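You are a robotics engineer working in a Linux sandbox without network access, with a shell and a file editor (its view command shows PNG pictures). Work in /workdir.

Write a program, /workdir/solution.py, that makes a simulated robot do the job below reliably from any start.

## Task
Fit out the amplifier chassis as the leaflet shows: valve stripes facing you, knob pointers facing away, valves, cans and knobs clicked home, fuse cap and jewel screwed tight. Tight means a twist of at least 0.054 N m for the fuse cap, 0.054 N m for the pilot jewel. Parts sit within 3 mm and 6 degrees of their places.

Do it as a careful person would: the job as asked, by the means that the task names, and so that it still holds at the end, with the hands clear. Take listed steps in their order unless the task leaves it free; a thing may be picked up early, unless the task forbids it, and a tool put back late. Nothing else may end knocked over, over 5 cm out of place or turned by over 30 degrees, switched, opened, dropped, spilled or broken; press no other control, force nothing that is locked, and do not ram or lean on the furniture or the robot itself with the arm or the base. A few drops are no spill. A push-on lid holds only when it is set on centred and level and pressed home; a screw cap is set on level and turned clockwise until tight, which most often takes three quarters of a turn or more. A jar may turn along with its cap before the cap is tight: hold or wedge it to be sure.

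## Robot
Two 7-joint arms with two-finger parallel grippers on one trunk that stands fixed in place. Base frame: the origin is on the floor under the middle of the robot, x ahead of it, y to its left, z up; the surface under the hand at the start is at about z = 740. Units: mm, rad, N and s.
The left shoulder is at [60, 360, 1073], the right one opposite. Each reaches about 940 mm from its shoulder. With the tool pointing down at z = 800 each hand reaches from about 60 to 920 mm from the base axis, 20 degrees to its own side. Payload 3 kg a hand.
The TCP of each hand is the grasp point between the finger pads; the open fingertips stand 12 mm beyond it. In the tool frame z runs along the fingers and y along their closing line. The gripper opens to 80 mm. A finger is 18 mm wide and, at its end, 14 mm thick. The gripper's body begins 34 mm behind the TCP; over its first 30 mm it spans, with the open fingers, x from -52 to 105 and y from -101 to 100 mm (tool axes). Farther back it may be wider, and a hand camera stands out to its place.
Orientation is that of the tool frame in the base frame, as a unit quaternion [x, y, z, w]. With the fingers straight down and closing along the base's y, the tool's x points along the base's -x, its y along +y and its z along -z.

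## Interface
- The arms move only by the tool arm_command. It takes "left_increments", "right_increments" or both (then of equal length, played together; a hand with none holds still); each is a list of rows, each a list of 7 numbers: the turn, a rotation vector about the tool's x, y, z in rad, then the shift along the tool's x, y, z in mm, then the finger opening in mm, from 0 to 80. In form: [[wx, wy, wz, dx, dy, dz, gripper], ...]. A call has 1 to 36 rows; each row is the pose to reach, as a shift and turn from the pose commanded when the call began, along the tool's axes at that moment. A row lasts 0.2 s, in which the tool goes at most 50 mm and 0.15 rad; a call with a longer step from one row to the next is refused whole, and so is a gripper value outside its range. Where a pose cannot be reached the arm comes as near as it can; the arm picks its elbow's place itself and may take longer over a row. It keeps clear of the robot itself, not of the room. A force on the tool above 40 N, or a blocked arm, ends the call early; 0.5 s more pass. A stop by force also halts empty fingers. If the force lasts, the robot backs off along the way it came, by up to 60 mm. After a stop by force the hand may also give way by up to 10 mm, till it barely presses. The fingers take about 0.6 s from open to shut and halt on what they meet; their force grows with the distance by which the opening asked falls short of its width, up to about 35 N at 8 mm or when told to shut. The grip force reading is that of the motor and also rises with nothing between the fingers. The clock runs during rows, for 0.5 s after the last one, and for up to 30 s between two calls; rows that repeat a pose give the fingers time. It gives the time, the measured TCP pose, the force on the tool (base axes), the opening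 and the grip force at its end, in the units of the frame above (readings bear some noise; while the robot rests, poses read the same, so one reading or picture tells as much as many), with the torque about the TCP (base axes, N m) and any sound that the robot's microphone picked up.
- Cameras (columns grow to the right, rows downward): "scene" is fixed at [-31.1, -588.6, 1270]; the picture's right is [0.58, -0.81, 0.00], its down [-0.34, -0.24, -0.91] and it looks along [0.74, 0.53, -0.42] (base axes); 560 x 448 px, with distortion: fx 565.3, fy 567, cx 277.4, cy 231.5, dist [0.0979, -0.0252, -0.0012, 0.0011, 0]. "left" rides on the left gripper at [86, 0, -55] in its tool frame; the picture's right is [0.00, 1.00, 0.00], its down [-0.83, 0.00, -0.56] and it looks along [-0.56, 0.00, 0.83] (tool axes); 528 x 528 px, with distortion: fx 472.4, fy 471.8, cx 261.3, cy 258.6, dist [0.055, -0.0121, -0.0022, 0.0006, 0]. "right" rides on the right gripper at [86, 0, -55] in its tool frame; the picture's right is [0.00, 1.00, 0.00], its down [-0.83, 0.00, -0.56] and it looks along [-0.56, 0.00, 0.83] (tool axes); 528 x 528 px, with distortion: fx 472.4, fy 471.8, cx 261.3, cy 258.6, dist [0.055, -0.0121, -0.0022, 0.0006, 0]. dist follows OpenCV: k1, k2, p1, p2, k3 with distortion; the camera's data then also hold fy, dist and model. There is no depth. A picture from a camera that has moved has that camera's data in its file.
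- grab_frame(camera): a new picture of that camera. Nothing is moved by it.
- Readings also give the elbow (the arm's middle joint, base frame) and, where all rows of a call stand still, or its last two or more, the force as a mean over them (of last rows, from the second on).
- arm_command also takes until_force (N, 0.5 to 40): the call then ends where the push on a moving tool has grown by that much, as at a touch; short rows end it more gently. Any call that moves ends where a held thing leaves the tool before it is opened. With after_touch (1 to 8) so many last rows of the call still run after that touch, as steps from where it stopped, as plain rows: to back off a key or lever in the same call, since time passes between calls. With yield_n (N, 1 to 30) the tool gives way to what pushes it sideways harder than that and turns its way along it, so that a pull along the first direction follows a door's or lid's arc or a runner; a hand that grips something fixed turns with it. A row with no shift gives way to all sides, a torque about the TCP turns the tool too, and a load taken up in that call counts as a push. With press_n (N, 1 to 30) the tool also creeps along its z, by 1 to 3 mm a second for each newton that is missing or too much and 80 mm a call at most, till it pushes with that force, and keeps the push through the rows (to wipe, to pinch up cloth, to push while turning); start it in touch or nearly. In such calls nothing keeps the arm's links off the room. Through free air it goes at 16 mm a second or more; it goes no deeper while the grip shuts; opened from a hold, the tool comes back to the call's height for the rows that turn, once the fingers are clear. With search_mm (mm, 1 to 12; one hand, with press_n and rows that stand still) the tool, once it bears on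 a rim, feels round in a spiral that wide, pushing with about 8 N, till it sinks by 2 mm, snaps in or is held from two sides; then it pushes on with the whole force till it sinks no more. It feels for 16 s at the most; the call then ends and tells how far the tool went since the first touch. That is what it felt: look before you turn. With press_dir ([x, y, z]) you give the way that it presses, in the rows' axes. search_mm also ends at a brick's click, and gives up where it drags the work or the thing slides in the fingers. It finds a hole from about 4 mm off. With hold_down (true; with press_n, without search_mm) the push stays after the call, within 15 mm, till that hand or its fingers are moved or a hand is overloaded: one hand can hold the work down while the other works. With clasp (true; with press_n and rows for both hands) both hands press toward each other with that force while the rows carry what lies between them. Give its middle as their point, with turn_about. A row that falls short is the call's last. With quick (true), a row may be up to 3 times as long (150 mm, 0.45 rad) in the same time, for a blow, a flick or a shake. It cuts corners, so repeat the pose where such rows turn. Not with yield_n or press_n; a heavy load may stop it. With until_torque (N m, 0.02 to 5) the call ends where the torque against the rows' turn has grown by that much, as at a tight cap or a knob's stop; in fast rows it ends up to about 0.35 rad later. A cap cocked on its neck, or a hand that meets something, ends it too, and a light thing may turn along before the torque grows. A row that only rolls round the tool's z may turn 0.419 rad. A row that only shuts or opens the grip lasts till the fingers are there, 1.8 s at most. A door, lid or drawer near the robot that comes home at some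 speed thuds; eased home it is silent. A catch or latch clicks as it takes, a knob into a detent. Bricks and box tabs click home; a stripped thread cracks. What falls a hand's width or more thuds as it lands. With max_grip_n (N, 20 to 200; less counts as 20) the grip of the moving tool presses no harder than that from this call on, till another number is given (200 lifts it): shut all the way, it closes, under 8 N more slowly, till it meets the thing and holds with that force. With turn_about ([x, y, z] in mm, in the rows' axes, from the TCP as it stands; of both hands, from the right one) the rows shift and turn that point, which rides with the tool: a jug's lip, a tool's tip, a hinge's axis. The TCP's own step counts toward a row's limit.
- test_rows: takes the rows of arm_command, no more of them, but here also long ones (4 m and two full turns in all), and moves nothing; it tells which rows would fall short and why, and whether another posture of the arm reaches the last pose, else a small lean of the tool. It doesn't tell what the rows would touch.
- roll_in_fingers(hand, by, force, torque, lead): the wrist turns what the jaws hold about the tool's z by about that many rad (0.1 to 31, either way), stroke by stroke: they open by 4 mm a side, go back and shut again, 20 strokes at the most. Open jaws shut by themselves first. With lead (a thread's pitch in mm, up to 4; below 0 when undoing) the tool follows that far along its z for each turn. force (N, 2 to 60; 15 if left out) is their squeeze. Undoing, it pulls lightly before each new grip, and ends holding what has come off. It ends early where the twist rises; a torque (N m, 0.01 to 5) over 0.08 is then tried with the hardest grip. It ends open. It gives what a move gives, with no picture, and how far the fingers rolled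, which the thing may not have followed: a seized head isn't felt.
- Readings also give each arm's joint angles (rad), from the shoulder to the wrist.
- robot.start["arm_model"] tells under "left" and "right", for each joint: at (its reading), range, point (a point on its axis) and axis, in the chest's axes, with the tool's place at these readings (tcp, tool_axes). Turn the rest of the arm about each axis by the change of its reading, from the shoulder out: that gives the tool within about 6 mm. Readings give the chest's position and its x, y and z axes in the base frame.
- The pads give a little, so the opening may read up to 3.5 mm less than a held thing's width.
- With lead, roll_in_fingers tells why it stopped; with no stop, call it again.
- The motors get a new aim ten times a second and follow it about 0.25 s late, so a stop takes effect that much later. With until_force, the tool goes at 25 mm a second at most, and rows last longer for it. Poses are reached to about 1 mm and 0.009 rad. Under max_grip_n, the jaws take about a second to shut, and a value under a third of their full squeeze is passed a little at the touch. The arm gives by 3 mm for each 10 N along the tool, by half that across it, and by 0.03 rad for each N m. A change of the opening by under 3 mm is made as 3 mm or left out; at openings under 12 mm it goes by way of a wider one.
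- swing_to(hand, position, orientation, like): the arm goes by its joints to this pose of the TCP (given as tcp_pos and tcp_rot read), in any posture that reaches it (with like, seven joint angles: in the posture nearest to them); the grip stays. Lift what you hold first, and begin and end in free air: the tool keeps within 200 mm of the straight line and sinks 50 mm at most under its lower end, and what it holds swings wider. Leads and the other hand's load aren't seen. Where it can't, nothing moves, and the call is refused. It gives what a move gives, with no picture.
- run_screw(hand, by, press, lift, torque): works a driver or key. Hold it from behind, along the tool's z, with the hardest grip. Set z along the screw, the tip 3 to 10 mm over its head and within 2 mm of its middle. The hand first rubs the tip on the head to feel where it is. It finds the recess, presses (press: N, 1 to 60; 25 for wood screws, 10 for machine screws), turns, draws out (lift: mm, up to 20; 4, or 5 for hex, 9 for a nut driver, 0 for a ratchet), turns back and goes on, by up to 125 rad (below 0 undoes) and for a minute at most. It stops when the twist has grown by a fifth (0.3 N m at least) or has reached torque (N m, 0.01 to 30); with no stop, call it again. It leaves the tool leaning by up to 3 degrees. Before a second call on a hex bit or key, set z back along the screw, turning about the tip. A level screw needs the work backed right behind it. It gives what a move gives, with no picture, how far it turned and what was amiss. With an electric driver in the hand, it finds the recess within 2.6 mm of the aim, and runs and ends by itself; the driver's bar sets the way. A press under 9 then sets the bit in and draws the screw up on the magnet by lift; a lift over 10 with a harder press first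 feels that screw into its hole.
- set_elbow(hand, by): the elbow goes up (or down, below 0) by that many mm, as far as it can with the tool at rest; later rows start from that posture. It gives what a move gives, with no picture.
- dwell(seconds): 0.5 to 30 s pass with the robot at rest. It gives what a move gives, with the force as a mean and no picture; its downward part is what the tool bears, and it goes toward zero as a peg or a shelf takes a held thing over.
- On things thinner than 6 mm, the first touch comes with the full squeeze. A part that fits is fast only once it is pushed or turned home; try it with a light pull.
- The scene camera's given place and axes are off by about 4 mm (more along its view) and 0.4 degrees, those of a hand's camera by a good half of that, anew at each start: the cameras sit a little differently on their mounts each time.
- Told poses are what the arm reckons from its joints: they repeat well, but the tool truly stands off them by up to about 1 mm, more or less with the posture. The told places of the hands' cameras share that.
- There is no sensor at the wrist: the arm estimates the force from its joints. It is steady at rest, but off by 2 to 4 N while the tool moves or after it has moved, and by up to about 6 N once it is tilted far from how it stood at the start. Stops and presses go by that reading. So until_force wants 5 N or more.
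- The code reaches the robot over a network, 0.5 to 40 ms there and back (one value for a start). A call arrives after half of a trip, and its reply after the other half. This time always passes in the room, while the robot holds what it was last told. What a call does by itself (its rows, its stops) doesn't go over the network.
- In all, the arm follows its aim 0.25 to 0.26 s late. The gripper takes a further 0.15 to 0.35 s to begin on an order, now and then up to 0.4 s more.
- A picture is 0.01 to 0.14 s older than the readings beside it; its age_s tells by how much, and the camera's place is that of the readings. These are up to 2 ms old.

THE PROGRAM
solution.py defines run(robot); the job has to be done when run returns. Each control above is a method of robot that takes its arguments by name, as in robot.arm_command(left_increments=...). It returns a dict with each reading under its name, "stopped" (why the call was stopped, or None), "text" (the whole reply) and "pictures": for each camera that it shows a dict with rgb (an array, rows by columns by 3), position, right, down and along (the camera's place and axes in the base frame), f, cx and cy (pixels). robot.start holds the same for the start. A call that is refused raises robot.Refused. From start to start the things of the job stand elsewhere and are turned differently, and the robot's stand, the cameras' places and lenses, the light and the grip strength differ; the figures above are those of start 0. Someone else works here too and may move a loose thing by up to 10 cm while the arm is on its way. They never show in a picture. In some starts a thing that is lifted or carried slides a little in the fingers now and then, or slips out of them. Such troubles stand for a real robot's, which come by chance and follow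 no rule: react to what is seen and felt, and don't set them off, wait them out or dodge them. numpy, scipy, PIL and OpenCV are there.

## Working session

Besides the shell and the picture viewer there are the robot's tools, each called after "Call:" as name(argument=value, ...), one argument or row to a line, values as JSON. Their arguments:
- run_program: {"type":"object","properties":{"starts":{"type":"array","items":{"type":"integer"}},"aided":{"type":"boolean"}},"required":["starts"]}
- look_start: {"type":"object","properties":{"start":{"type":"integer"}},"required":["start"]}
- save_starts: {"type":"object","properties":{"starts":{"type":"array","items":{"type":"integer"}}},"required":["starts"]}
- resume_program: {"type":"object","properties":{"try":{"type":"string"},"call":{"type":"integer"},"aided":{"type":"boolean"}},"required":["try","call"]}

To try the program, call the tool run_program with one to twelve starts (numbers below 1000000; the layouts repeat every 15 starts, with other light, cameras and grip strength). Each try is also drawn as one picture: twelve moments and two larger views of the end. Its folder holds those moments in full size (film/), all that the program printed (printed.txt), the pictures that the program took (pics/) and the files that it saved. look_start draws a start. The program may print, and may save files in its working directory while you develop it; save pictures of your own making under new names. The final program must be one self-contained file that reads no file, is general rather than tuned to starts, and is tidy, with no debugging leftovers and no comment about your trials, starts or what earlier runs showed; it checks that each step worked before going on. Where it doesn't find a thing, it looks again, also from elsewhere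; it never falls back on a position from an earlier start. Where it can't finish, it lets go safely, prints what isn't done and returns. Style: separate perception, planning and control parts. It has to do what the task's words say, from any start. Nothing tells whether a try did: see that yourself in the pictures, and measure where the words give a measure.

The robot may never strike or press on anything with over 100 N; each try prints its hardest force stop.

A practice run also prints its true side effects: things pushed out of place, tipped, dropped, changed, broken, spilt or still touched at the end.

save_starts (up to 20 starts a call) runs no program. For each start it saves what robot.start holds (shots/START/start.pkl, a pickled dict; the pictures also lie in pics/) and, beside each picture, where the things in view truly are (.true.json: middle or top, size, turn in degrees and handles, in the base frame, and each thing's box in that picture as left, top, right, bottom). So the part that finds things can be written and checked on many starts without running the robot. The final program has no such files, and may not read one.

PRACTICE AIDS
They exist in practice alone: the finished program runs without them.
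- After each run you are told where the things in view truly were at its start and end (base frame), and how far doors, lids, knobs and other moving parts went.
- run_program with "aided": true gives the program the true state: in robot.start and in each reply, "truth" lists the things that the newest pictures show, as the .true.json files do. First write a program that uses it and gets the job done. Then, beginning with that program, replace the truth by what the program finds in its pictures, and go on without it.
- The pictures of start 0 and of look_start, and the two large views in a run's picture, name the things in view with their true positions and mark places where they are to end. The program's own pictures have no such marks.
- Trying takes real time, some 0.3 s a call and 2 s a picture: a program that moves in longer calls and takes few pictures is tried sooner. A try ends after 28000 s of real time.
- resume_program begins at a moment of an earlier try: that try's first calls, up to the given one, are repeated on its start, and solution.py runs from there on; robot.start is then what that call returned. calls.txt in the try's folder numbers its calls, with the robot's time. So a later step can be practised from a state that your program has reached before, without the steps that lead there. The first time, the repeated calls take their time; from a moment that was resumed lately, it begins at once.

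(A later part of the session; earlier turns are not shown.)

```bash
cd /workdir/dev; cat src/70_task.py src/42_grasps.py src/38_scene.py
```

```text
# =============================================================================
# The job
# =============================================================================

class Job:
    """Fits one part after the other, and gets over what goes wrong on the way."""

    MOST_STEPS = 36

    def __init__(self, bench):
        self.bench, self.scene, self.hands = bench, bench.scene, Hands(bench)
        self.fitter = Fitter(self.hands)
        self.surveys, self.unfound = 0, self.scene.missing()
        self.setbacks = 0       # steps that have failed in the present grip

    @property
    def holder(self):
        return next((arm for arm in self.bench.arms if arm.part), None)

    def plan_pick(self, part, routes):
        return plan_pick(self.bench.arms, part, self.scene.obstacles(part), routes.effort)

    def fetch(self, routes):
        """Picks up the handiest part for a seat, or drags one to where that can be done."""
        parts = [part for part in self.scene.loose if part.kind is routes.kind]
        if not parts or self.scene.missing() > self.unfound:
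            self.surveys += 1
            self.bench.survey(15 * (self.surveys % 3))
            self.unfound = self.scene.missing()
            return
        picks = [pick for pick in (self.plan_pick(part, routes) for part in parts) if pick]
        pick = min(picks, key=lambda pick: pick.cost, default=None)
        part = pick.part if pick else parts[0]
        arm = pick.arm if pick else min(self.bench.arms, key=lambda arm: length(arm.chain.points[0] - part.middle))
        part = self.bench.inspect(arm, part)
        TRUTH(self.bench, part)  #D
        pick = self.plan_pick(part, routes)
        print('PICK', pick and (pick.arm.side, GRIP(inverse(pick.grasp)), pick.opening, 'cost %.1f effort %.1f' % (pick.cost, pick.effort)))  #D
        if pick is None or pick.cost - 1.2 * pick.effort > 9:
            drag = plan_drag(self.bench.arms, part, self.scene.obstacles(part))
            print('DRAG', drag and (drag[0].side, origin(drag[1]), origin(drag[2])))  #D
            if drag:
                self.hands.drag(*drag)
                part.pose = shift(*0.7 * (origin(drag[2]) - origin(drag[1]))) @ part.pose
                return
        if pick is None:
            raise Trouble(f"the {part.kind.name} cannot be got at")
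        self.hands.pick_up(pick)

    def step(self, seat, routes):
        """Does what brings a part nearer to its seat; a grip that keeps failing is given up."""
        arm = self.holder
        if arm is None:
            return self.fetch(routes)
        if self.setbacks < 2 and (arm.part.marked or seat.kind not in MARKED):
            seating = plan_seating(arm, seat, arm.part.grip, self.scene.around(seat))
            if seating:
                return self.fitter.install(arm, seat, *seating)
        if self.setbacks < 4 and routes.by_hand:
            visits = routes.visits(self.bench.other(arm), inverse(arm.part.grip))[0]
            if len(visits):
                return self.hands.hand_over(arm, visits)
        self.hands.set_down(arm, routes.effort)

    def fit(self, seat):
        """Tells whether the seat got its part."""
        print('=====', seat)  #D
        for arm in self.bench.arms:
            arm.failed.clear()
        routes = Routes(self.bench.arms, seat, self.scene.around(seat))
        for _ in range(self.MOST_STEPS):
            holder = self.holder
            try:
                self.step(seat, routes)
            except (Trouble, ValueError) as trouble:    # the latter when a picture gives nothing to reckon with
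                print(f"{seat}: {trouble}")
                if not isinstance(trouble, Trouble): import traceback; print(traceback.format_exc())  #D
                self.setbacks += 1
            if self.holder is None or self.holder is not holder:
                self.setbacks = 0
            if seat in self.scene.fitted:
                return True
            if OVERTIME(): return False  #D
        return False

    def finish(self):
        """Puts down what is still held, and takes both hands away."""
        for arm in self.bench.arms:
            try:
                if arm.part:
                    self.hands.set_down(arm)
                self.bench.park(arm)
            except Trouble as trouble:
                print(trouble)


def run(robot):
    bench = Bench(robot)
    try:
        bench.explore()
    except Trouble as trouble:
        print(f"Nothing was fitted: {trouble}.")
        return
    job = Job(bench)
    SHOW(bench)  #D
    for seat in SEATS:
        if SKIP(seat): continue  #D
        if not job.fit(seat):
            GIVE_UP(job, seat)  #D
            break
    job.finish()
    missing = [str(seat) for seat in SEATS if seat not in bench.scene.fitted]
    print("Not done: " + ", ".join(missing) if missing else "All parts are fitted.")


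# =============================================================================
# Planning: grasps
# =============================================================================

STANDOFF = 50.0
PLAY = 12.0             # by how much the jaws are wider than a part when they come or go
CORD_HEIGHT = 10.0      # fingers that shut lower than this among clutter may catch a cord that the part hides


def hand_room(tools, opening, obstacles, enough=12.0, floor=0.0):
    """Clearance of a hand at tool poses, its body needing more than its fingers; exact only above the floor."""
    room = clearance(tools, finger_points(round(opening)), obstacles, enough)
    left = room > floor
    room[left] = np.minimum(room[left], clearance(tools[left], HAND_POINTS, obstacles, enough + 1) - 1)
    return room


def approach_room(tools, opening, obstacles, enough=12.0, floor=0.0):
    """Clearance of a hand on its straight way in to tool poses."""
    room = np.full(len(tools), enough)
    for back in (0, 10, 22, 36, STANDOFF):
        left = room > floor
        room[left] = np.minimum(room[left], hand_room(tools[left] @ shift(z=-back), opening, obstacles, enough, floor))
    return room


def outside_hand(kind, grasps):
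    return grasps[clearance(grasps, HAND_POINTS, kind.body) > 4]


@cache
def final_grasps(kind):
    """Grasps in which a part can be fitted, and the hand's camera sees its mark."""
    if kind is KNOB:
        return grasp_poses(*grid([kind.crown], (0, -12, 12, -20), np.arange(0, 360, 15)))
    rolls = (0, -12, 12, -25, 25, -38, 38) if kind in MARKED else np.arange(0, 360, 30)
    grasps = grasp_poses(*grid([kind.crown], [0], rolls))
    return np.r_[grasps, upended(kind, np.eye(4)) @ grasps] if kind is FUSE else grasps


def is_final(kind, grasp):
    """Whether a grasp is near enough to a final one."""
    station = apply(grasp, Z * PAD_MIDDLE)[2] - kind.crown
    pitch, roll = np.degrees(np.arctan2([-grasp[2, 0], grasp[0, 1]], [-grasp[2, 2], -grasp[1, 1]]))
    return not by_its_ends(inverse(grasp)) and -12 < station < 8 and (-26 if kind is KNOB else -15) < pitch < 16 and (kind.family != "valve" or abs(roll) < 50)


def plan_seating(arm, seat, grip, obstacles, floor=0.5):
    """The tool pose that best puts a part so gripped on its seat, and how far it can be screwed from there; or None."""
    yaws = np.zeros(1) if seat.kind in MARKED else np.arange(360.0, 0.0, -5.0)
    tools = seat.pose @ turn(Z, yaws) @ inverse(grip)
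    room = hand_room(tools, seat.kind.width + (PLAY if seat.fastening == SCREWED else 8), obstacles, 8)
    if room.max() < floor or not is_final(seat.kind, inverse(grip)):
        return None
    joints, strain = postures(arm, tools, obstacles, shift(z=seat.entry + 25) @ tools)
    costs = np.where(room > floor, strain + 5 / np.maximum(room, floor), np.inf)
    for stroke in (120, 90, 60, 30) if seat.fastening == SCREWED else (0,):
        window = (np.arange(len(yaws))[:, None] + np.arange(stroke // 5 + 1)) % len(yaws)
        smooth = abs(np.diff(joints[window], axis=1)).max((1, 2), initial=0) < 0.5
        worst = np.where(smooth, costs[window].max(1), np.inf)
        if worst.min() < (4 if stroke > 30 else np.inf):
            return tools[worst.argmin()], stroke
    return None


def twisting_room(tools, kind, obstacles):
    """How much room there is at tool poses to try a part's twist: for the jaws to open, and for the hand to turn on."""
    opening = kind.width + PLAY
    return np.minimum(clearance(tools, finger_points(round(opening)), obstacles, 15), 2.5 * hand_room(tools @ turn(Z, 9), opening, obstacles))


def share_part(kind, held, visits):
    """Clearance between a hand that holds a part and then leaves, and another that comes to each of some grasps."""
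    opening = kind.width + PLAY
    room = approach_room(visits, opening, hand_solids(held, opening), floor=2)
    for back in (20, STANDOFF):
        left = room > 2
        room[left] = np.minimum(room[left], hand_room(visits[left], opening, hand_solids(held @ shift(z=-back), opening), floor=2))
    return room


@cache
def relay_grasps(kind):
    """Grasps in which a long part is passed on (the final ones first), and which pairs of them go together."""
    rolls, foot = np.arange(0, 360, 45), kind.waists[0]
    others = [grasp_poses(*grid([kind.crown], (0, -90), rolls)), grasp_poses(*grid([foot], (90, 135, 180), rolls))]
    grasps = np.concatenate([final_grasps(kind), outside_hand(kind, np.concatenate(others))])
    return grasps, np.array([share_part(kind, grasp, grasps) > 3 for grasp in grasps])


def upright_attitudes(kind, grasp):
    """Tilts and poses in which a hand can leave a part on the ground so that it comes to stand."""
    righting = unit(np.cross(axis(grasp), -Z))
    for tilt in (0, 10, 20) if kind.family == "small" else (0,):
        tilted = turn(righting, tilt)
        tilted = shift(z=-kind.lowest_line(tilted)[:, 2].min()) @ tilted
        if angle_between(axis(tilted @ grasp), -Z) < 58 and apply(tilted @ grasp, hand_points(kind.width + PLAY))[..., 2].min() > 1:
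            yield tilt, tilted


def lying_attitudes(kind, grasp):
    """Tilts and poses in which a hand can lay a part down, if need be with one end raised."""
    lying = inverse(frame_along((0.3 * grasp[:3, 0] - axis(grasp)) * [1, 1, 0], Z, kind.middle))
    for tilt in (0, 12, 24):
        tilted = turn(Y, tilt * np.sign(axis(grasp)[2])) @ lying
        tilted = shift(z=-kind.lowest_line(tilted)[:, 2].min()) @ tilted
        if apply(tilted @ grasp, HAND_POINTS)[..., 2].min() > 3:
            yield tilt, tilted


class Routes:
    """For one seat: which final grasps each arm can use, and how many handovers other grasps are from them."""

    def __init__(self, arms, seat, obstacles):
        self.kind, finals = seat.kind, final_grasps(seat.kind)
        tried = finals if seat.kind in MARKED else finals[:1]
        self.usable = {arm.side: np.resize([bool(plan_seating(arm, seat, inverse(grasp), obstacles, 2)) for grasp in tried], len(finals))
                       for arm in arms}
        self.by_hand = seat.kind.family != "small"
        if self.by_hand:
            self.grasps, pairs = relay_grasps(seat.kind)
            self.steps = {side: np.r_[np.where(usable, 0.0, np.inf), np.full(len(self.grasps) - len(finals), np.inf)]
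                          for side, usable in self.usable.items()}
            for side, other in [("left", "right"), ("right", "left")] * 3:
                self.steps[side] = np.minimum(self.steps[side], 1 + np.where(pairs, self.steps[other], np.inf).min(1))

    def visits(self, guest, held):
        """Grasps for the guest to take over a held part, the best first, and the handovers that they cost."""
        room = share_part(self.kind, held, self.grasps)
        cost = np.where(room > 3, 1 + self.steps[guest.side] + 1 / np.maximum(room, 3), np.inf) + np.arange(len(room)) / 1000
        order = np.argsort(cost)[:np.isfinite(cost).sum()]
        return self.grasps[order], cost[order]

    def effort(self, arm, guest, part, grasp):
        """Roughly how many changes of grip lie between picking a part in this grasp and fitting it."""
        known, askew = part.marked or self.kind not in MARKED, gap(final_grasps(self.kind), grasp)[1]
        if known and is_final(self.kind, grasp) and self.usable[arm.side][askew.argmin()]:
            return askew.min() / 20
        if not self.by_hand:
            changes = [first + tilt / 20 for first, attitudes in ((1.5, upright_attitudes), (4, lying_attitudes))
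                       for tilt, _ in itertools.islice(attitudes(self.kind, grasp), 1)]
            return min(changes, default=9)
        guesses = [0] if known else (0, 50, -50)
        return np.mean([min(self.visits(guest, turn(Z, -guess) @ grasp)[1].min(initial=9), 9) for guess in guesses])


def pick_grasps(part, skews):
    """Grasps from above for a part as it lies or stands, and how much less sure each is than the best.

    Jaws that come skewed turn the part square to themselves as they shut."""
    kind = part.kind
    up = inverse(part.pose)[:3, :3] @ Z
    facing_up = np.degrees(np.arctan2(up[1], up[0]))
    if kind.family == "small":
        pitches, backs = (12, 20, 28, 36, 44, 52, 62, 75, 90, 105, 120), (0, 2.5, 5.5)
    else:
        pitches, backs = (30, 45, 60, 75, 90, 105, 120, 135), (0, 3, 6.9 if kind is FUSE else 5.5)
    if stands(part.pose):
        rolls = np.arange(0, 360, 30 if kind in (CAP, JEWEL) else 15)
        stations, pitches = [kind.crown, kind.crown + 5, *[w for w in kind.waists if w > 40]], [0, *pitches[:6]]
    else:
        rolls, stations = facing_up + np.arange(-40, 41, 10), kind.waists
    station, pitch, roll, back, skew, mirrored = grid(stations, pitches, rolls, backs, skews, (0, 1))
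    grasps = grasp_poses(station, pitch * (1 - 2 * mirrored), roll + 180 * mirrored) @ shift(z=-back) @ turn(Z, skew)
    if on_its_head(part.pose):
        grasps = upended(kind, np.eye(4)) @ grasps
    lean = angle_between(axis(part.pose @ grasps), -Z)
    sideways = np.degrees(np.arcsin(np.clip(abs((part.pose @ grasps)[:, 2, 1]), 0, 1)))
    overhang = np.maximum(abs(station - kind.length / 2) - (kind.length / 2 - 14), 0) * (kind.length > 60)
    doubt = back / 3.5 + abs(skew) / 8 + (lean / 50) ** 2 + sideways / 25 + overhang / 6 + 0.8 * (stands(part.pose) & (station > kind.crown))
    keep = (lean < 62) & ~((pitch == 0) & (mirrored == 1)) & ~(stands(part.pose) & (station + back > kind.crown + 6.5))
    keep[keep] = clearance(grasps[keep], HAND_POINTS, kind.body) > 4
    return grasps[keep], doubt[keep]


@dataclass
class Pick:
    arm: object
    part: Part
    grasp: np.ndarray
    opening: float
    cost: float
    effort: float


def clear_grasps(part, obstacles, skews=(0,)):
    """The grasps for which the hand has room, the surest first, with their openings and costs."""
    grasps, doubt = pick_grasps(part, skews)
    tools = part.pose @ grasps
    ground = [solid for solid in obstacles if solid in (TABLE, MAT)]
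    others = [solid for solid in obstacles if solid not in ground and solid.distance(part.middle[None])[0] < 330]
    if any(isinstance(solid, Footprint) and solid.distance(part.middle[None])[0] < part.kind.length / 2 + 10 for solid in others):
        doubt = doubt + 1.5 * (CORD_HEIGHT - clearance(tools, finger_points(round(part.kind.width)), [TABLE], CORD_HEIGHT))
    shuts = clearance(tools, finger_points(round(part.kind.width)), others + ground, 1) > 0
    costs, openings = np.full(len(grasps), np.inf), np.zeros(len(grasps))
    for play in (14, 9, 5):
        opening, left = part.kind.width + play, np.flatnonzero(shuts & (costs > doubt + 6 / (play / 2)))
        above = hand_room(tools[left], opening, ground, 4)
        left, above = left[above > 0.6], above[above > 0.6]
        room = np.minimum(approach_room(tools[left], opening, others, 7, 0.8), play / 2 - 11 * abs(grasps[left, 2, 1]))
        cost = np.where(room > 0.8, doubt[left] + 6 / np.maximum(room, 0.8) + 1 / (above + 0.5), np.inf)
        better = cost < costs[left]
        costs[left[better]], openings[left[better]] = cost[better], opening
    order = np.argsort(costs)[:np.isfinite(costs).sum()]
    return grasps[order], openings[order], costs[order]


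def end_grasps(part, obstacles):
    """Grasps from above that take a small lying part by its ends or corners, with their openings and costs."""
    kind, others = part.kind, [solid for solid in obstacles if solid not in (TABLE, MAT)]
    yaw, lean, back = grid(np.add.outer((90, 270), np.arange(-50, 51, 10)).ravel(), (0, -15, 15, -30, 30), (0, 2.5, 5))
    tools = frame_along(Z, axis(part.pose), part.middle) @ turn(Z, yaw) @ turn(Y, lean) @ FLIP @ shift(z=-PAD_MIDDLE - back)
    opening = np.hypot(kind.length, kind.width) + 4
    room = np.min([approach_room(tools, opening, others, 7), hand_room(tools, kind.width, others), 3 * hand_room(tools, opening, [TABLE, MAT])], 0)
    costs = 6 / np.maximum(room, 1) + back / 3.5 + abs(lean) / 30 + 2 * abs(np.sin(2 * np.radians(yaw)))
    grasps = inverse(part.pose) @ tools
    keep = (room > 1) & [by_its_ends(grip) for grip in inverse(grasps)]
    return grasps[keep], np.full(keep.sum(), opening), costs[keep]


def plan_pick(arms, part, obstacles, effort):
    """The best way for either arm to pick a part up, or None."""
    found = clear_grasps(part, obstacles)
    if found[2].min(initial=np.inf) > 7 and not stands(part.pose):
        found = clear_grasps(part, obstacles, (0, -12, 12))
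    found = [column[:250] for column in found]
    if found[2].min(initial=np.inf) > 7 and not stands(part.pose) and part.kind.family == "small":
        found = map(np.concatenate, zip(found, end_grasps(part, obstacles)))
    grasps, openings, costs = found
    if not len(grasps):
        return None
    tools, best = part.pose @ grasps, None
    for arm, guest in (arms, arms[::-1]):
        total = costs + 0.6 * postures(arm, tools, obstacles, tools @ shift(z=-STANDOFF), shift(z=STANDOFF) @ tools)[1]
        for i in np.argsort(total)[:None if part.kind.family == "small" else 60]:
            if total[i] < (best.cost if best else np.inf):
                changes = effort(arm, guest, part, grasps[i])
                if best is None or total[i] + 1.2 * changes < best.cost:
                    best = Pick(arm, part, grasps[i], openings[i], total[i] + 1.2 * changes, changes)
    return best


# =============================================================================
# Perception: what is known of the bench
# =============================================================================

@dataclass(eq=False)
class Part:
    """A part at a pose or, while it is held, at a grip (its pose in the tool frame)."""
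    kind: Kind
    pose: np.ndarray
    grip: np.ndarray = None
    marked: bool = False        # whether its mark has been seen; if not, +x is where it most likely is
    unseen: np.ndarray = field(default_factory=lambda: np.ones(len(AZIMUTHS), bool))

    def solids(self, pose=None):
        return [solid.at(self.pose if pose is None else pose) for solid in self.kind.body]

    @property
    def middle(self):
        return apply(self.pose, self.kind.middle)

    def roll(self, degrees):
        self.pose = self.pose @ turn(Z, degrees)
        self.grip = None if self.grip is None else self.grip @ turn(Z, degrees)
        self.unseen = np.roll(self.unseen, -int(round(degrees)))

    def read_mark(self, views):
        """Turns the part's frame to its mark if the views show it, and tells whether they do."""
        if self.kind not in MARKED:
            return False
        found = [(find_pointer if self.kind is KNOB else find_stripe)(self.pose, view) for view in views]
        azimuth, squarely, _ = max(found, key=lambda f: f[1])
        examined = np.any([f[2] for f in found], 0)
        if azimuth is not None:
            self.marked, self.unseen = True, abs(wrap(AZIMUTHS - azimuth)) < 20
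            self.roll(azimuth)
            return True
        self.unseen &= ~examined
        if not self.unseen.any():
            self.marked, self.unseen = False, ~examined
        if not self.marked and self.unseen.any() and not self.unseen.all():
            depth = ndimage.distance_transform_edt(np.tile(self.unseen, 3))[len(AZIMUTHS):-len(AZIMUTHS)]
            self.roll(AZIMUTHS[depth.argmax()])
        return False


def nearest(part, others):
    """How far off the nearest like part among some others is, and that one."""
    alike = [(length(other.middle - part.middle), other) for other in others if other.kind is part.kind]
    return min(alike, key=lambda pair: pair[0], default=(np.inf, None))


class Scene:
    """The loose parts, the fitted ones and the clutter."""

    STRAYING = 130.0    # one part too many is a known one that has been moved, if it is this near to it; else it is imagined
    BEYOND = [Solid.box((362, -1500, -110), (600, 1500, 400))] + [
        Solid.box((TABLE_EDGE, side * 600, -110), (600, side * 1500, 20)) for side in (-1, 1)]

    def __init__(self):
        self.loose, self.fitted, self.clutter = [], {}, Clutter()

    def installed(self):
        return [solid for part in self.fitted.values() for solid in part.solids()]

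    def obstacles(self, *without):
        loose = [solid for part in self.loose if part not in without for solid in part.solids()]
        return FIXTURES + self.BEYOND + self.clutter.footprints + self.installed() + loose

    def around(self, seat):
        """The obstacles to a hand at a seat: all but what the part goes on to."""
        return [solid for solid in self.obstacles() if length(solid.bounds.mean(0)[:2] - origin(seat.pose)[:2]) > 1]

    def outstanding(self, kind):
        return sum(seat.kind is kind and seat not in self.fitted for seat in SEATS)

    def missing(self):
        """How many parts are neither fitted nor known to lie somewhere."""
        return len(SEATS) - len(self.fitted) - len(self.loose)

    def update(self, views, survey=False):
        """Takes in what the views show: finds anew the parts that they cover and keeps the rest."""
        def covered(part):
            spine = apply(part.pose, np.linspace(0.1, 0.9, 5)[:, None] * Z * part.kind.length) + Z * part.kind.width / 3
            return survey or any(view.shows(spine).mean() > 0.9 for view in views)

        if not views:
            return []
        expected = [part for part in self.loose if covered(part)]
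        kept = [part for part in self.loose if part not in expected]
        colours = [Colours(view) for view in views]
        for colour in colours:
            colour.explain([solid for part in kept for solid in part.solids()] + self.installed())
        counts = {kind: self.outstanding(kind) for kind in KINDS}
        sightings = find_parts(colours, counts, expected, survey)
        fresh = [Part(sighting.kind, sighting.pose) for sighting in sightings]
        fresh = [part for part in fresh if covered(part) and all(overlap(part, other) < 11 for other in kept)]
        for part in sorted(fresh, key=lambda part: -nearest(part, expected)[0]):
            if sum(other.kind is part.kind for other in fresh + kept) > counts[part.kind]:
                distance, former = nearest(part, kept)
                if distance < self.STRAYING:
                    kept.remove(former)
                else:
                    fresh.remove(part)
        self.loose = kept + fresh
        self.clutter.update(colours, self.loose)
        return fresh
```

```bash
cd /workdir/dev; cat src/34_find.py
```

```text
# =============================================================================
# Perception: finding loose parts
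# =============================================================================

# Middles and spreads of tones, measured from the tone of the mat.
COLOURS = {
    "mat": ((-0.1, 0.0, 0.0), (0.6, 0.045, 0.05)),
    "wood": ((0.25, 0.38, 0.19), (0.45, 0.05, 0.06)),
    "floor": ((-0.7, 0.39, 0.05), (0.6, 0.055, 0.1)),
    "grey": ((0.1, 0.215, -0.09), (0.9, 0.05, 0.09)),
    "orange": ((0.2, 0.53, 0.68), (0.4, 0.07, 0.17)),
    "red": ((-0.2, 1.3, 0.03), (0.5, 0.3, 0.17)),
    "ruby": ((-1.0, 1.75, 0.22), (0.55, 0.36, 0.2)),
}


def measure_mat_tone(views):
    """The tone that one camera gives to the mat."""
    points = np.stack(grid(np.arange(-165, 150, 6), np.arange(-375, 376, 6), [MAT_LEVEL]), -1)
    tones = np.concatenate([lookup(view.tones, view.project(points[view.shows(points, CHASSIS)])) for view in views])
    green = tones[tones[:, 1] < np.percentile(tones[:, 1], 20) + 0.08]
    return np.median(green, 0)


class Colours:
    """How strongly each pixel of a view speaks for (1) or against (-1) each colour of a part."""

    def __init__(self, view):
        self.view = view
        tones = view.tones - view.mat_tone.astype(np.float32)
        on_mat = length(tones[..., 1:]) < 0.05
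        if on_mat.mean() > 0.03:
            tones[..., 0] -= np.clip(np.percentile(tones[on_mat, 0], 60), -0.4, 0.4)
        likely = {name: np.exp(-0.5 * np.sum(((tones - np.float32(middle)) / np.float32(spread)) ** 2, 2))
                  for name, (middle, spread) in COLOURS.items()}
        likely["red"] += likely["ruby"]
        self.mat, self.wood = likely["mat"], likely["wood"] + likely["floor"]
        self.open = cv2.copyMakeBorder((~view.covered_by(view.hands, 4))[2:-2, 2:-2].astype(np.float32), 2, 2, 2, 2, cv2.BORDER_CONSTANT)
        plain = view.covered_by([LEAFLET, *STANDS, *view.fixed], 2)
        self.known = plain | (self.open == 0)
        found = {name: likely[name] / (likely[name] + self.mat + self.wood + 0.02) for name in ("grey", "orange", "red")}
        found["dark"] = found["grey"] * np.clip((0.3 - tones[..., 0]) / 0.3, 0, 1)
        found["bright"] = found["grey"] * np.clip((tones[..., 0] - 0.0) / 0.35, 0, 1)
        pixel_area = (length(view.eye - MAT_LEVEL * Z - view.eye * [1, 1, 0]) / axis(view.pose)[2] / view.focal[0]) ** 2
        for name in ("orange", "red"):
            labels = ndimage.label(blur(found[name], 2.0) > 0.4)[0]
            found[name][(np.bincount(labels.ravel())[labels] * pixel_area > 1800) & (labels > 0)] = 0
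        self.evidence = {}
        for name, share in found.items():
            evidence = blur(2 * share - 1, 1.2)
            self.evidence[name] = self.open * np.where(plain & (name not in ("orange", "red")), np.minimum(evidence, 0), evidence)
        disc = cv2.getStructuringElement(cv2.MORPH_ELLIPSE, (int(np.clip(13 / np.sqrt(pixel_area), 5, 61)) | 1,) * 2)
        broad = cv2.dilate(cv2.morphologyEx(np.uint8(self.evidence["grey"] > 0), cv2.MORPH_OPEN, disc), np.ones((7, 7))) > 0
        self.evidence["slim"] = np.where(broad, np.minimum(self.evidence["grey"], 0), self.evidence["grey"])

    def explain(self, solids):
        """Pixels of a part that has been recognised speak for no other."""
        covered = self.view.covered_by(solids, 1)
        self.known |= self.view.covered_by(solids, 4)
        for evidence in self.evidence.values():
            evidence[covered] = np.minimum(evidence[covered], -0.2)


def silhouette(kind, poses, eye):
    """Patches of points on and just round a part, for a stack of poses: (colour, points, weights)."""
    along, sight = axis(poses), unit(eye - apply(poses, kind.middle))
    side = unit(np.cross(along, sight) + 1e-6)
    front = np.cross(side, along)
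    cosine, sine = np.sum(along * sight, 1)[:, None], np.sum(front * sight, 1)[:, None]
    facing, margin = np.where(cosine > 0, 1.0, -1.0), 2.5
    sky = 0.5 * np.arctan2(side[:, 2:], front[:, 2:] + 0.1)    # shiny flanks that face down mirror the ground

    def points(heights, across, forward):
        heights, across, forward = np.broadcast_arrays(heights, across, forward + 0 * sine)
        return (origin(poses)[:, None] + heights[..., None] * along[:, None] + across[..., None] * side[:, None]
                + forward[..., None] * front[:, None])

    patches, arc = [], np.radians([-42, -14, 14, 42])
    for radius, low, high, colour, outer, weight in kind.paint:
        stations = np.linspace(low + 2, high - 2, int((high - low) / 14) + 2)
        area = 50 * outer * (0.3 + 0.7 * sine)
        heights, angles = grid(stations, arc)
        patches.append((colour, points(heights, radius * np.sin(angles + sky), radius * np.cos(angles + sky)), weight * area))
        heights, signs = grid(stations, [-1, 1])
        patches.append((colour, points(heights, signs * (outer + margin), 0.0), -0.45 * area))
    for sign, band in ((1, max(kind.paint, key=lambda b: b[2])), (-1, min(kind.paint, key=lambda b: b[1]))):
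        radius, low, high, colour, outer, weight = band
        end, disc = (high if sign > 0 else low), circle(0.7 * radius, np.arange(30, 360, 60))
        patches.append((colour, points(end, disc[:, 0], disc[:, 1]), (60 if sign > 0 and kind is not CAN else 20) * outer * weight * np.maximum(sign * cosine, 0)))
        beyond, reach = (kind.length if sign > 0 else 0) + sign * margin * sine, outer + margin * abs(cosine)
        rim = points(beyond, reach * np.sin(1.3 * arc), -sign * facing * reach * np.cos(1.3 * arc))
        patches.append((colour, rim, -14 * outer + 0 * sine))
    return patches


def colour_score(kind, poses, colours):
    """How well the colours of the views agree with each pose (-1 to 1), and how many views show it."""
    total, seen = np.zeros(len(poses)), np.zeros(len(poses))
    for colour in colours:
        view = colour.view
        near = np.all(abs(view.project(apply(poses, kind.middle)) - view.centre) < view.centre + 20, 1)
        if not near.any():
            continue
        agree = shown = whole = 0
        for name, points, weight in silhouette(kind, poses[near], view.eye):
            pixels, weight = view.project(points), weight[:, 0]
            agree = agree + weight * lookup(colour.evidence[name], pixels).mean(1)
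            shown = shown + abs(weight) * lookup(colour.open, pixels).mean(1)
            whole = whole + abs(weight)
        clear = ~np.any([solid.blocks(view.eye, apply(poses[near], kind.middle) + 8 * Z) for solid in CHASSIS], 0)
        total[near] += clear * agree / whole
        seen[near] += clear * shown / whole
    return total / (seen + 0.25), seen


def support_gaps(kind, poses):
    """How far each half of a part floats above (or sinks into) what it could lie on."""
    gaps = np.min([solid.distance(kind.lowest_line(poses)) for solid in SUPPORTS], 0)
    upper = kind.profile[:, 1] > kind.length / 2
    return np.stack([gaps[..., ~upper].min(-1), gaps[..., upper].min(-1)], -1)


def set_on_ground(kind, poses):
    points = kind.lowest_line(poses)
    return shift(z=(ground_level(points) - points[..., 2]).max(-1)) @ poses


def colour_peaks(kind, colours, most):
    """Places where the views show a patch of the colour of a part's first band, if it lies and if it stands."""
    radius, low, high, name = kind.paint[0][:4]
    found = []
    for colour in colours:
        under = shift(*(colour.view.eye + axis(colour.view.pose) * (MAT_LEVEL - colour.view.eye[2]) / axis(colour.view.pose)[2]))
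        patch, _, points = colour.view.plan_view(colour.evidence[name], shift(z=radius) @ under, 260, 2.0)
        size = min(radius, high - low) / 2.0
        inner = blur(patch, 0.5 * size)
        merit = inner - 0.5 * blur(patch, 1.5 * size)
        crest = sum(merit == cv2.dilate(merit, np.ones(window)) for window in ((1, 5), (5, 1)))
        peaks = (crest >= (1 if high - low > 30 or name == "dark" else 2)) & (inner > 0.0)
        peaks &= (points[..., 0] > TABLE_EDGE - 50) & (points[..., 0] < 300) & (abs(points[..., 1]) < 600)
        rays = points[peaks] - colour.view.eye
        levels = ground_level(points[peaks])[:, None] + [radius, (low + high) / 2]
        found += list(zip(merit[peaks], colour.view.eye + rays[:, None] * ((levels - colour.view.eye[2]) / rays[:, 2:])[..., None]))
    left, places = np.reshape([place for _, place in sorted(found, key=lambda peak: -peak[0])], (-1, 2, 3)), []
    while len(left) and len(places) < most:
        places.append(left[0])
        left = left[length(left[:, 0] - left[0, 0]) > min(9, 1.5 * radius)]
    return np.reshape(places, (-1, 2, 3))


def first_guesses(kind, colours):
    """Poses of a part lying, leaning or standing at the peaks of its colour."""
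    places = colour_peaks(kind, colours, 120 if kind in (POWER, CAN) else 40)
    tilts = {"small": (90, 42, 138), "fuse": (90,)}.get(kind.family, (90, 77, 103))
    headings, tilts = grid(np.arange(0, 360, 30 if kind.family == "small" else 15), tilts)
    if kind.family != "valve":
        headings, tilts = np.r_[headings, 0], np.r_[tilts, 0]
    turned = turn(Z, headings) @ turn(Y, tilts) @ shift(z=-np.mean(kind.paint[0][1:3]))
    return set_on_ground(kind, (frame(np.eye(3), places[:, (tilts == 0).astype(int)]) @ turned).reshape(-1, 4, 4))


def holder_poses(kind):
    holders = {"valve": RINGS, "fuse": [FUSE_STAND]}.get(kind.family, [])
    return np.reshape([shift(x, y, MAT_LEVEL + (kind is not FUSE)) for x, y in holders], (-1, 4, 4))


def distinct(kind, poses, scores, most, apart):
    """Indices of the best poses whose ends lie some way apart."""
    ends, chosen = apply(poses, np.array([0 * Z, kind.length * Z])), []
    for i in np.argsort(-scores):
        if not chosen or length(ends[chosen] - ends[i]).max(1).min() > apart:
            chosen.append(i)
            if len(chosen) == most:
                break
    return chosen


def stands(poses):
    """Whether a part stands on one of its ends."""
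    return abs(axis(poses)[..., 2]) > 0.995


def on_its_head(poses):
    return axis(poses)[..., 2] < -0.995


def unsteadiness(kind, poses):
    """0 for a part that rests by itself, 1 if something unknown would have to prop it, more off the table."""
    on_dome = (kind is JEWEL) & (abs(axis(poses)[..., 2] + 0.73) < 0.12)
    propped = np.tanh(np.maximum(support_gaps(kind, poses).max(-1) - 1, 0) / 3) * ~stands(poses) * ~on_dome
    return propped + np.clip((TABLE_EDGE - kind.length / 5 - apply(poses, kind.middle)[..., 0]) / 3, 0, 9)


def climb(kind, poses, colours):
    """Moves each pose, on the ground, to where the colours agree best with it."""
    along, across, swing, tip = grid(*[(0, -1, 1)] * 4)
    lever = np.degrees(2 / max(kind.length, 1.5 * kind.width))
    for size in (5, 3.5, 2.5, 1.5, 1):
        centred = frame_along(Z, axis(poses), apply(poses, kind.middle))[:, None]
        may_lean = ~stands(poses)[:, None] & (kind is not FUSE)
        moves = shift(size * along, size * across) @ turn(Z, size * lever * swing) @ turn(Y, size * lever * tip * may_lean)
        moved = set_on_ground(kind, centred @ moves @ inverse(centred) @ poses[:, None])
        scores = colour_score(kind, moved.reshape(-1, 4, 4), colours)[0].reshape(len(poses), -1)
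        scores -= 0.12 * unsteadiness(kind, moved)
        poses = moved[np.arange(len(poses)), scores.argmax(1)]
    return poses, scores.max(1)


def resting(kind, pose):
    """A prior: the part stays near a pose, and most likely touches what it lies on."""
    if stands(pose):
        return near_to(pose, kind, np.array([6.0, 6.0, 0.1]), 1.5 if kind.family == "valve" else 0.1)
    loose = near_to(pose, kind, np.array([6.0, 6.0, 4.0]), 12.0)
    firmness = 40 if kind is FUSE else 5
    return lambda poses: np.c_[loose(poses), firmness * np.tanh(support_gaps(kind, poses) / 2.5)]


def upended(kind, pose):
    return pose @ shift(z=kind.length) @ FLIP


@dataclass(eq=False)
class Sighting:
    kind: Kind
    pose: np.ndarray
    colour: float
    edges: float
    seen: float

    @property
    def score(self):
        usual = stands(self.pose) == (self.kind is not CAN) and not on_its_head(self.pose)
        return 0.5 * self.colour + self.edges + 0.05 * usual - 0.06 * unsteadiness(self.kind, self.pose) - 0.15 * self.astray

    @property
    def astray(self):
        """For the fuse, which is easily imagined in any slim thing: how far it is from its stand (0 to 1)."""
        return min(length(origin(self.pose)[:2] - FUSE_STAND) / 250, 1) if self.kind is FUSE else 0


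def best_views(views, point, most):
    views = [view for view in views if view.shows(point[None])[0]]
    return sorted(views, key=lambda view: length(view.eye - point))[:most]


def settle(kind, pose, colours):
    """Fits a part's edges, starting from a pose, and rates the result."""
    views = best_views([colour.view for colour in colours], apply(pose, kind.middle) + 8 * Z, 3)
    shifts = np.linspace(-1, 1, 15) * np.clip(kind.length / 9, 4, 8)
    swings = [0] if stands(pose) else np.linspace(-1, 1, 9) * np.clip(600 / kind.length, 7, 20)
    about = frame_along(Z, axis(pose), apply(pose, kind.middle))
    pose = search_edges(kind, pose, views, about, (shifts, shifts, [0], [0], [0], swings))
    pose, edges = fit_edges(kind, pose, views, resting(kind, pose))
    colour, seen = colour_score(kind, pose[None], colours)
    return Sighting(kind, pose, colour[0], edges, seen[0])


def sight_kind(kind, colours, expected, count):
    """Candidates for the parts of one kind, starting also from the poses where some are expected."""
    poses = first_guesses(kind, colours)
    if len(poses):
        scores = colour_score(kind, poses, colours)[0] - 0.08 * unsteadiness(kind, poses)
        poses = poses[distinct(kind, poses, scores, 6 * count + 8, 12)]
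        poses, scores = climb(kind, poses, colours)
        poses = [poses[i] for i in distinct(kind, poses, scores, 3 * count + 3, 8) if scores[i] > 0.12]
    poses = [*poses, *expected]
    if kind.family == "small":
        poses = [*poses, *[set_on_ground(kind, shift(*apply(pose, kind.middle))) for pose in poses if not stands(pose)]]
    poses = [*poses, *[upended(kind, pose) for pose in poses if kind in (POWER, CAN) or kind in (KNOB, CAP) and stands(pose)]]
    held = holder_poses(kind)
    held = held[colour_score(kind, held, colours)[0] > -0.1] if len(held) else held
    return [settle(kind, pose, colours) for pose in [*poses, *held]]


def overlap(a, b):
    """How deep two parts would reach into each other."""
    spine = apply(a.pose, np.linspace(0.15, 0.85, 7)[:, None] * Z * a.kind.length)
    return a.kind.width / 2 - min(solid.at(b.pose).distance(spine).min() for solid in b.kind.body)


def find_parts(colours, counts, expected, thorough):
    """The best sightings that do not share their room, no more of each kind than there are.

    Large and plain ones are taken first.  A faint one counts where a part was expected, or in a thorough search."""
    def credible(sighting, floor):
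        middle = apply(sighting.pose, sighting.kind.middle)
        awaited = any(part.kind is sighting.kind and length(part.middle - middle) < 15 for part in expected)
        return sighting.score > floor and (awaited or sighting.score > (0.66 if not thorough else 0.55 * (sighting.astray > 0.02)))

    chosen = []
    for kinds, floor in (([RECTIFIER, PREAMP, POWER, CAN], 0.52), ([JEWEL, KNOB, CAP], 0.52), (KINDS, 0.33)):
        wanted = counts if thorough or floor > 0.5 else {kind: sum(part.kind is kind for part in expected) for kind in kinds}
        missing = {kind: wanted[kind] - sum(c.kind is kind for c in chosen) for kind in kinds}
        sightings = [sighting for kind, count in missing.items() if count > 0
                     for sighting in sight_kind(kind, colours, [p.pose for p in expected if p.kind is kind], count)]
        ALL.extend(sightings)  #D
        for sighting in sorted(sightings, key=lambda s: -s.score):
            if (credible(sighting, floor) and missing[sighting.kind] > 0
                    and all(max(overlap(sighting, c), overlap(c, sighting)) < 11 for c in chosen)):
                chosen.append(sighting)
                missing[sighting.kind] -= 1
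                for colour in colours:
                    colour.explain([solid.at(sighting.pose) for solid in sighting.kind.body])
    return chosen
ALL=[]  #D
```

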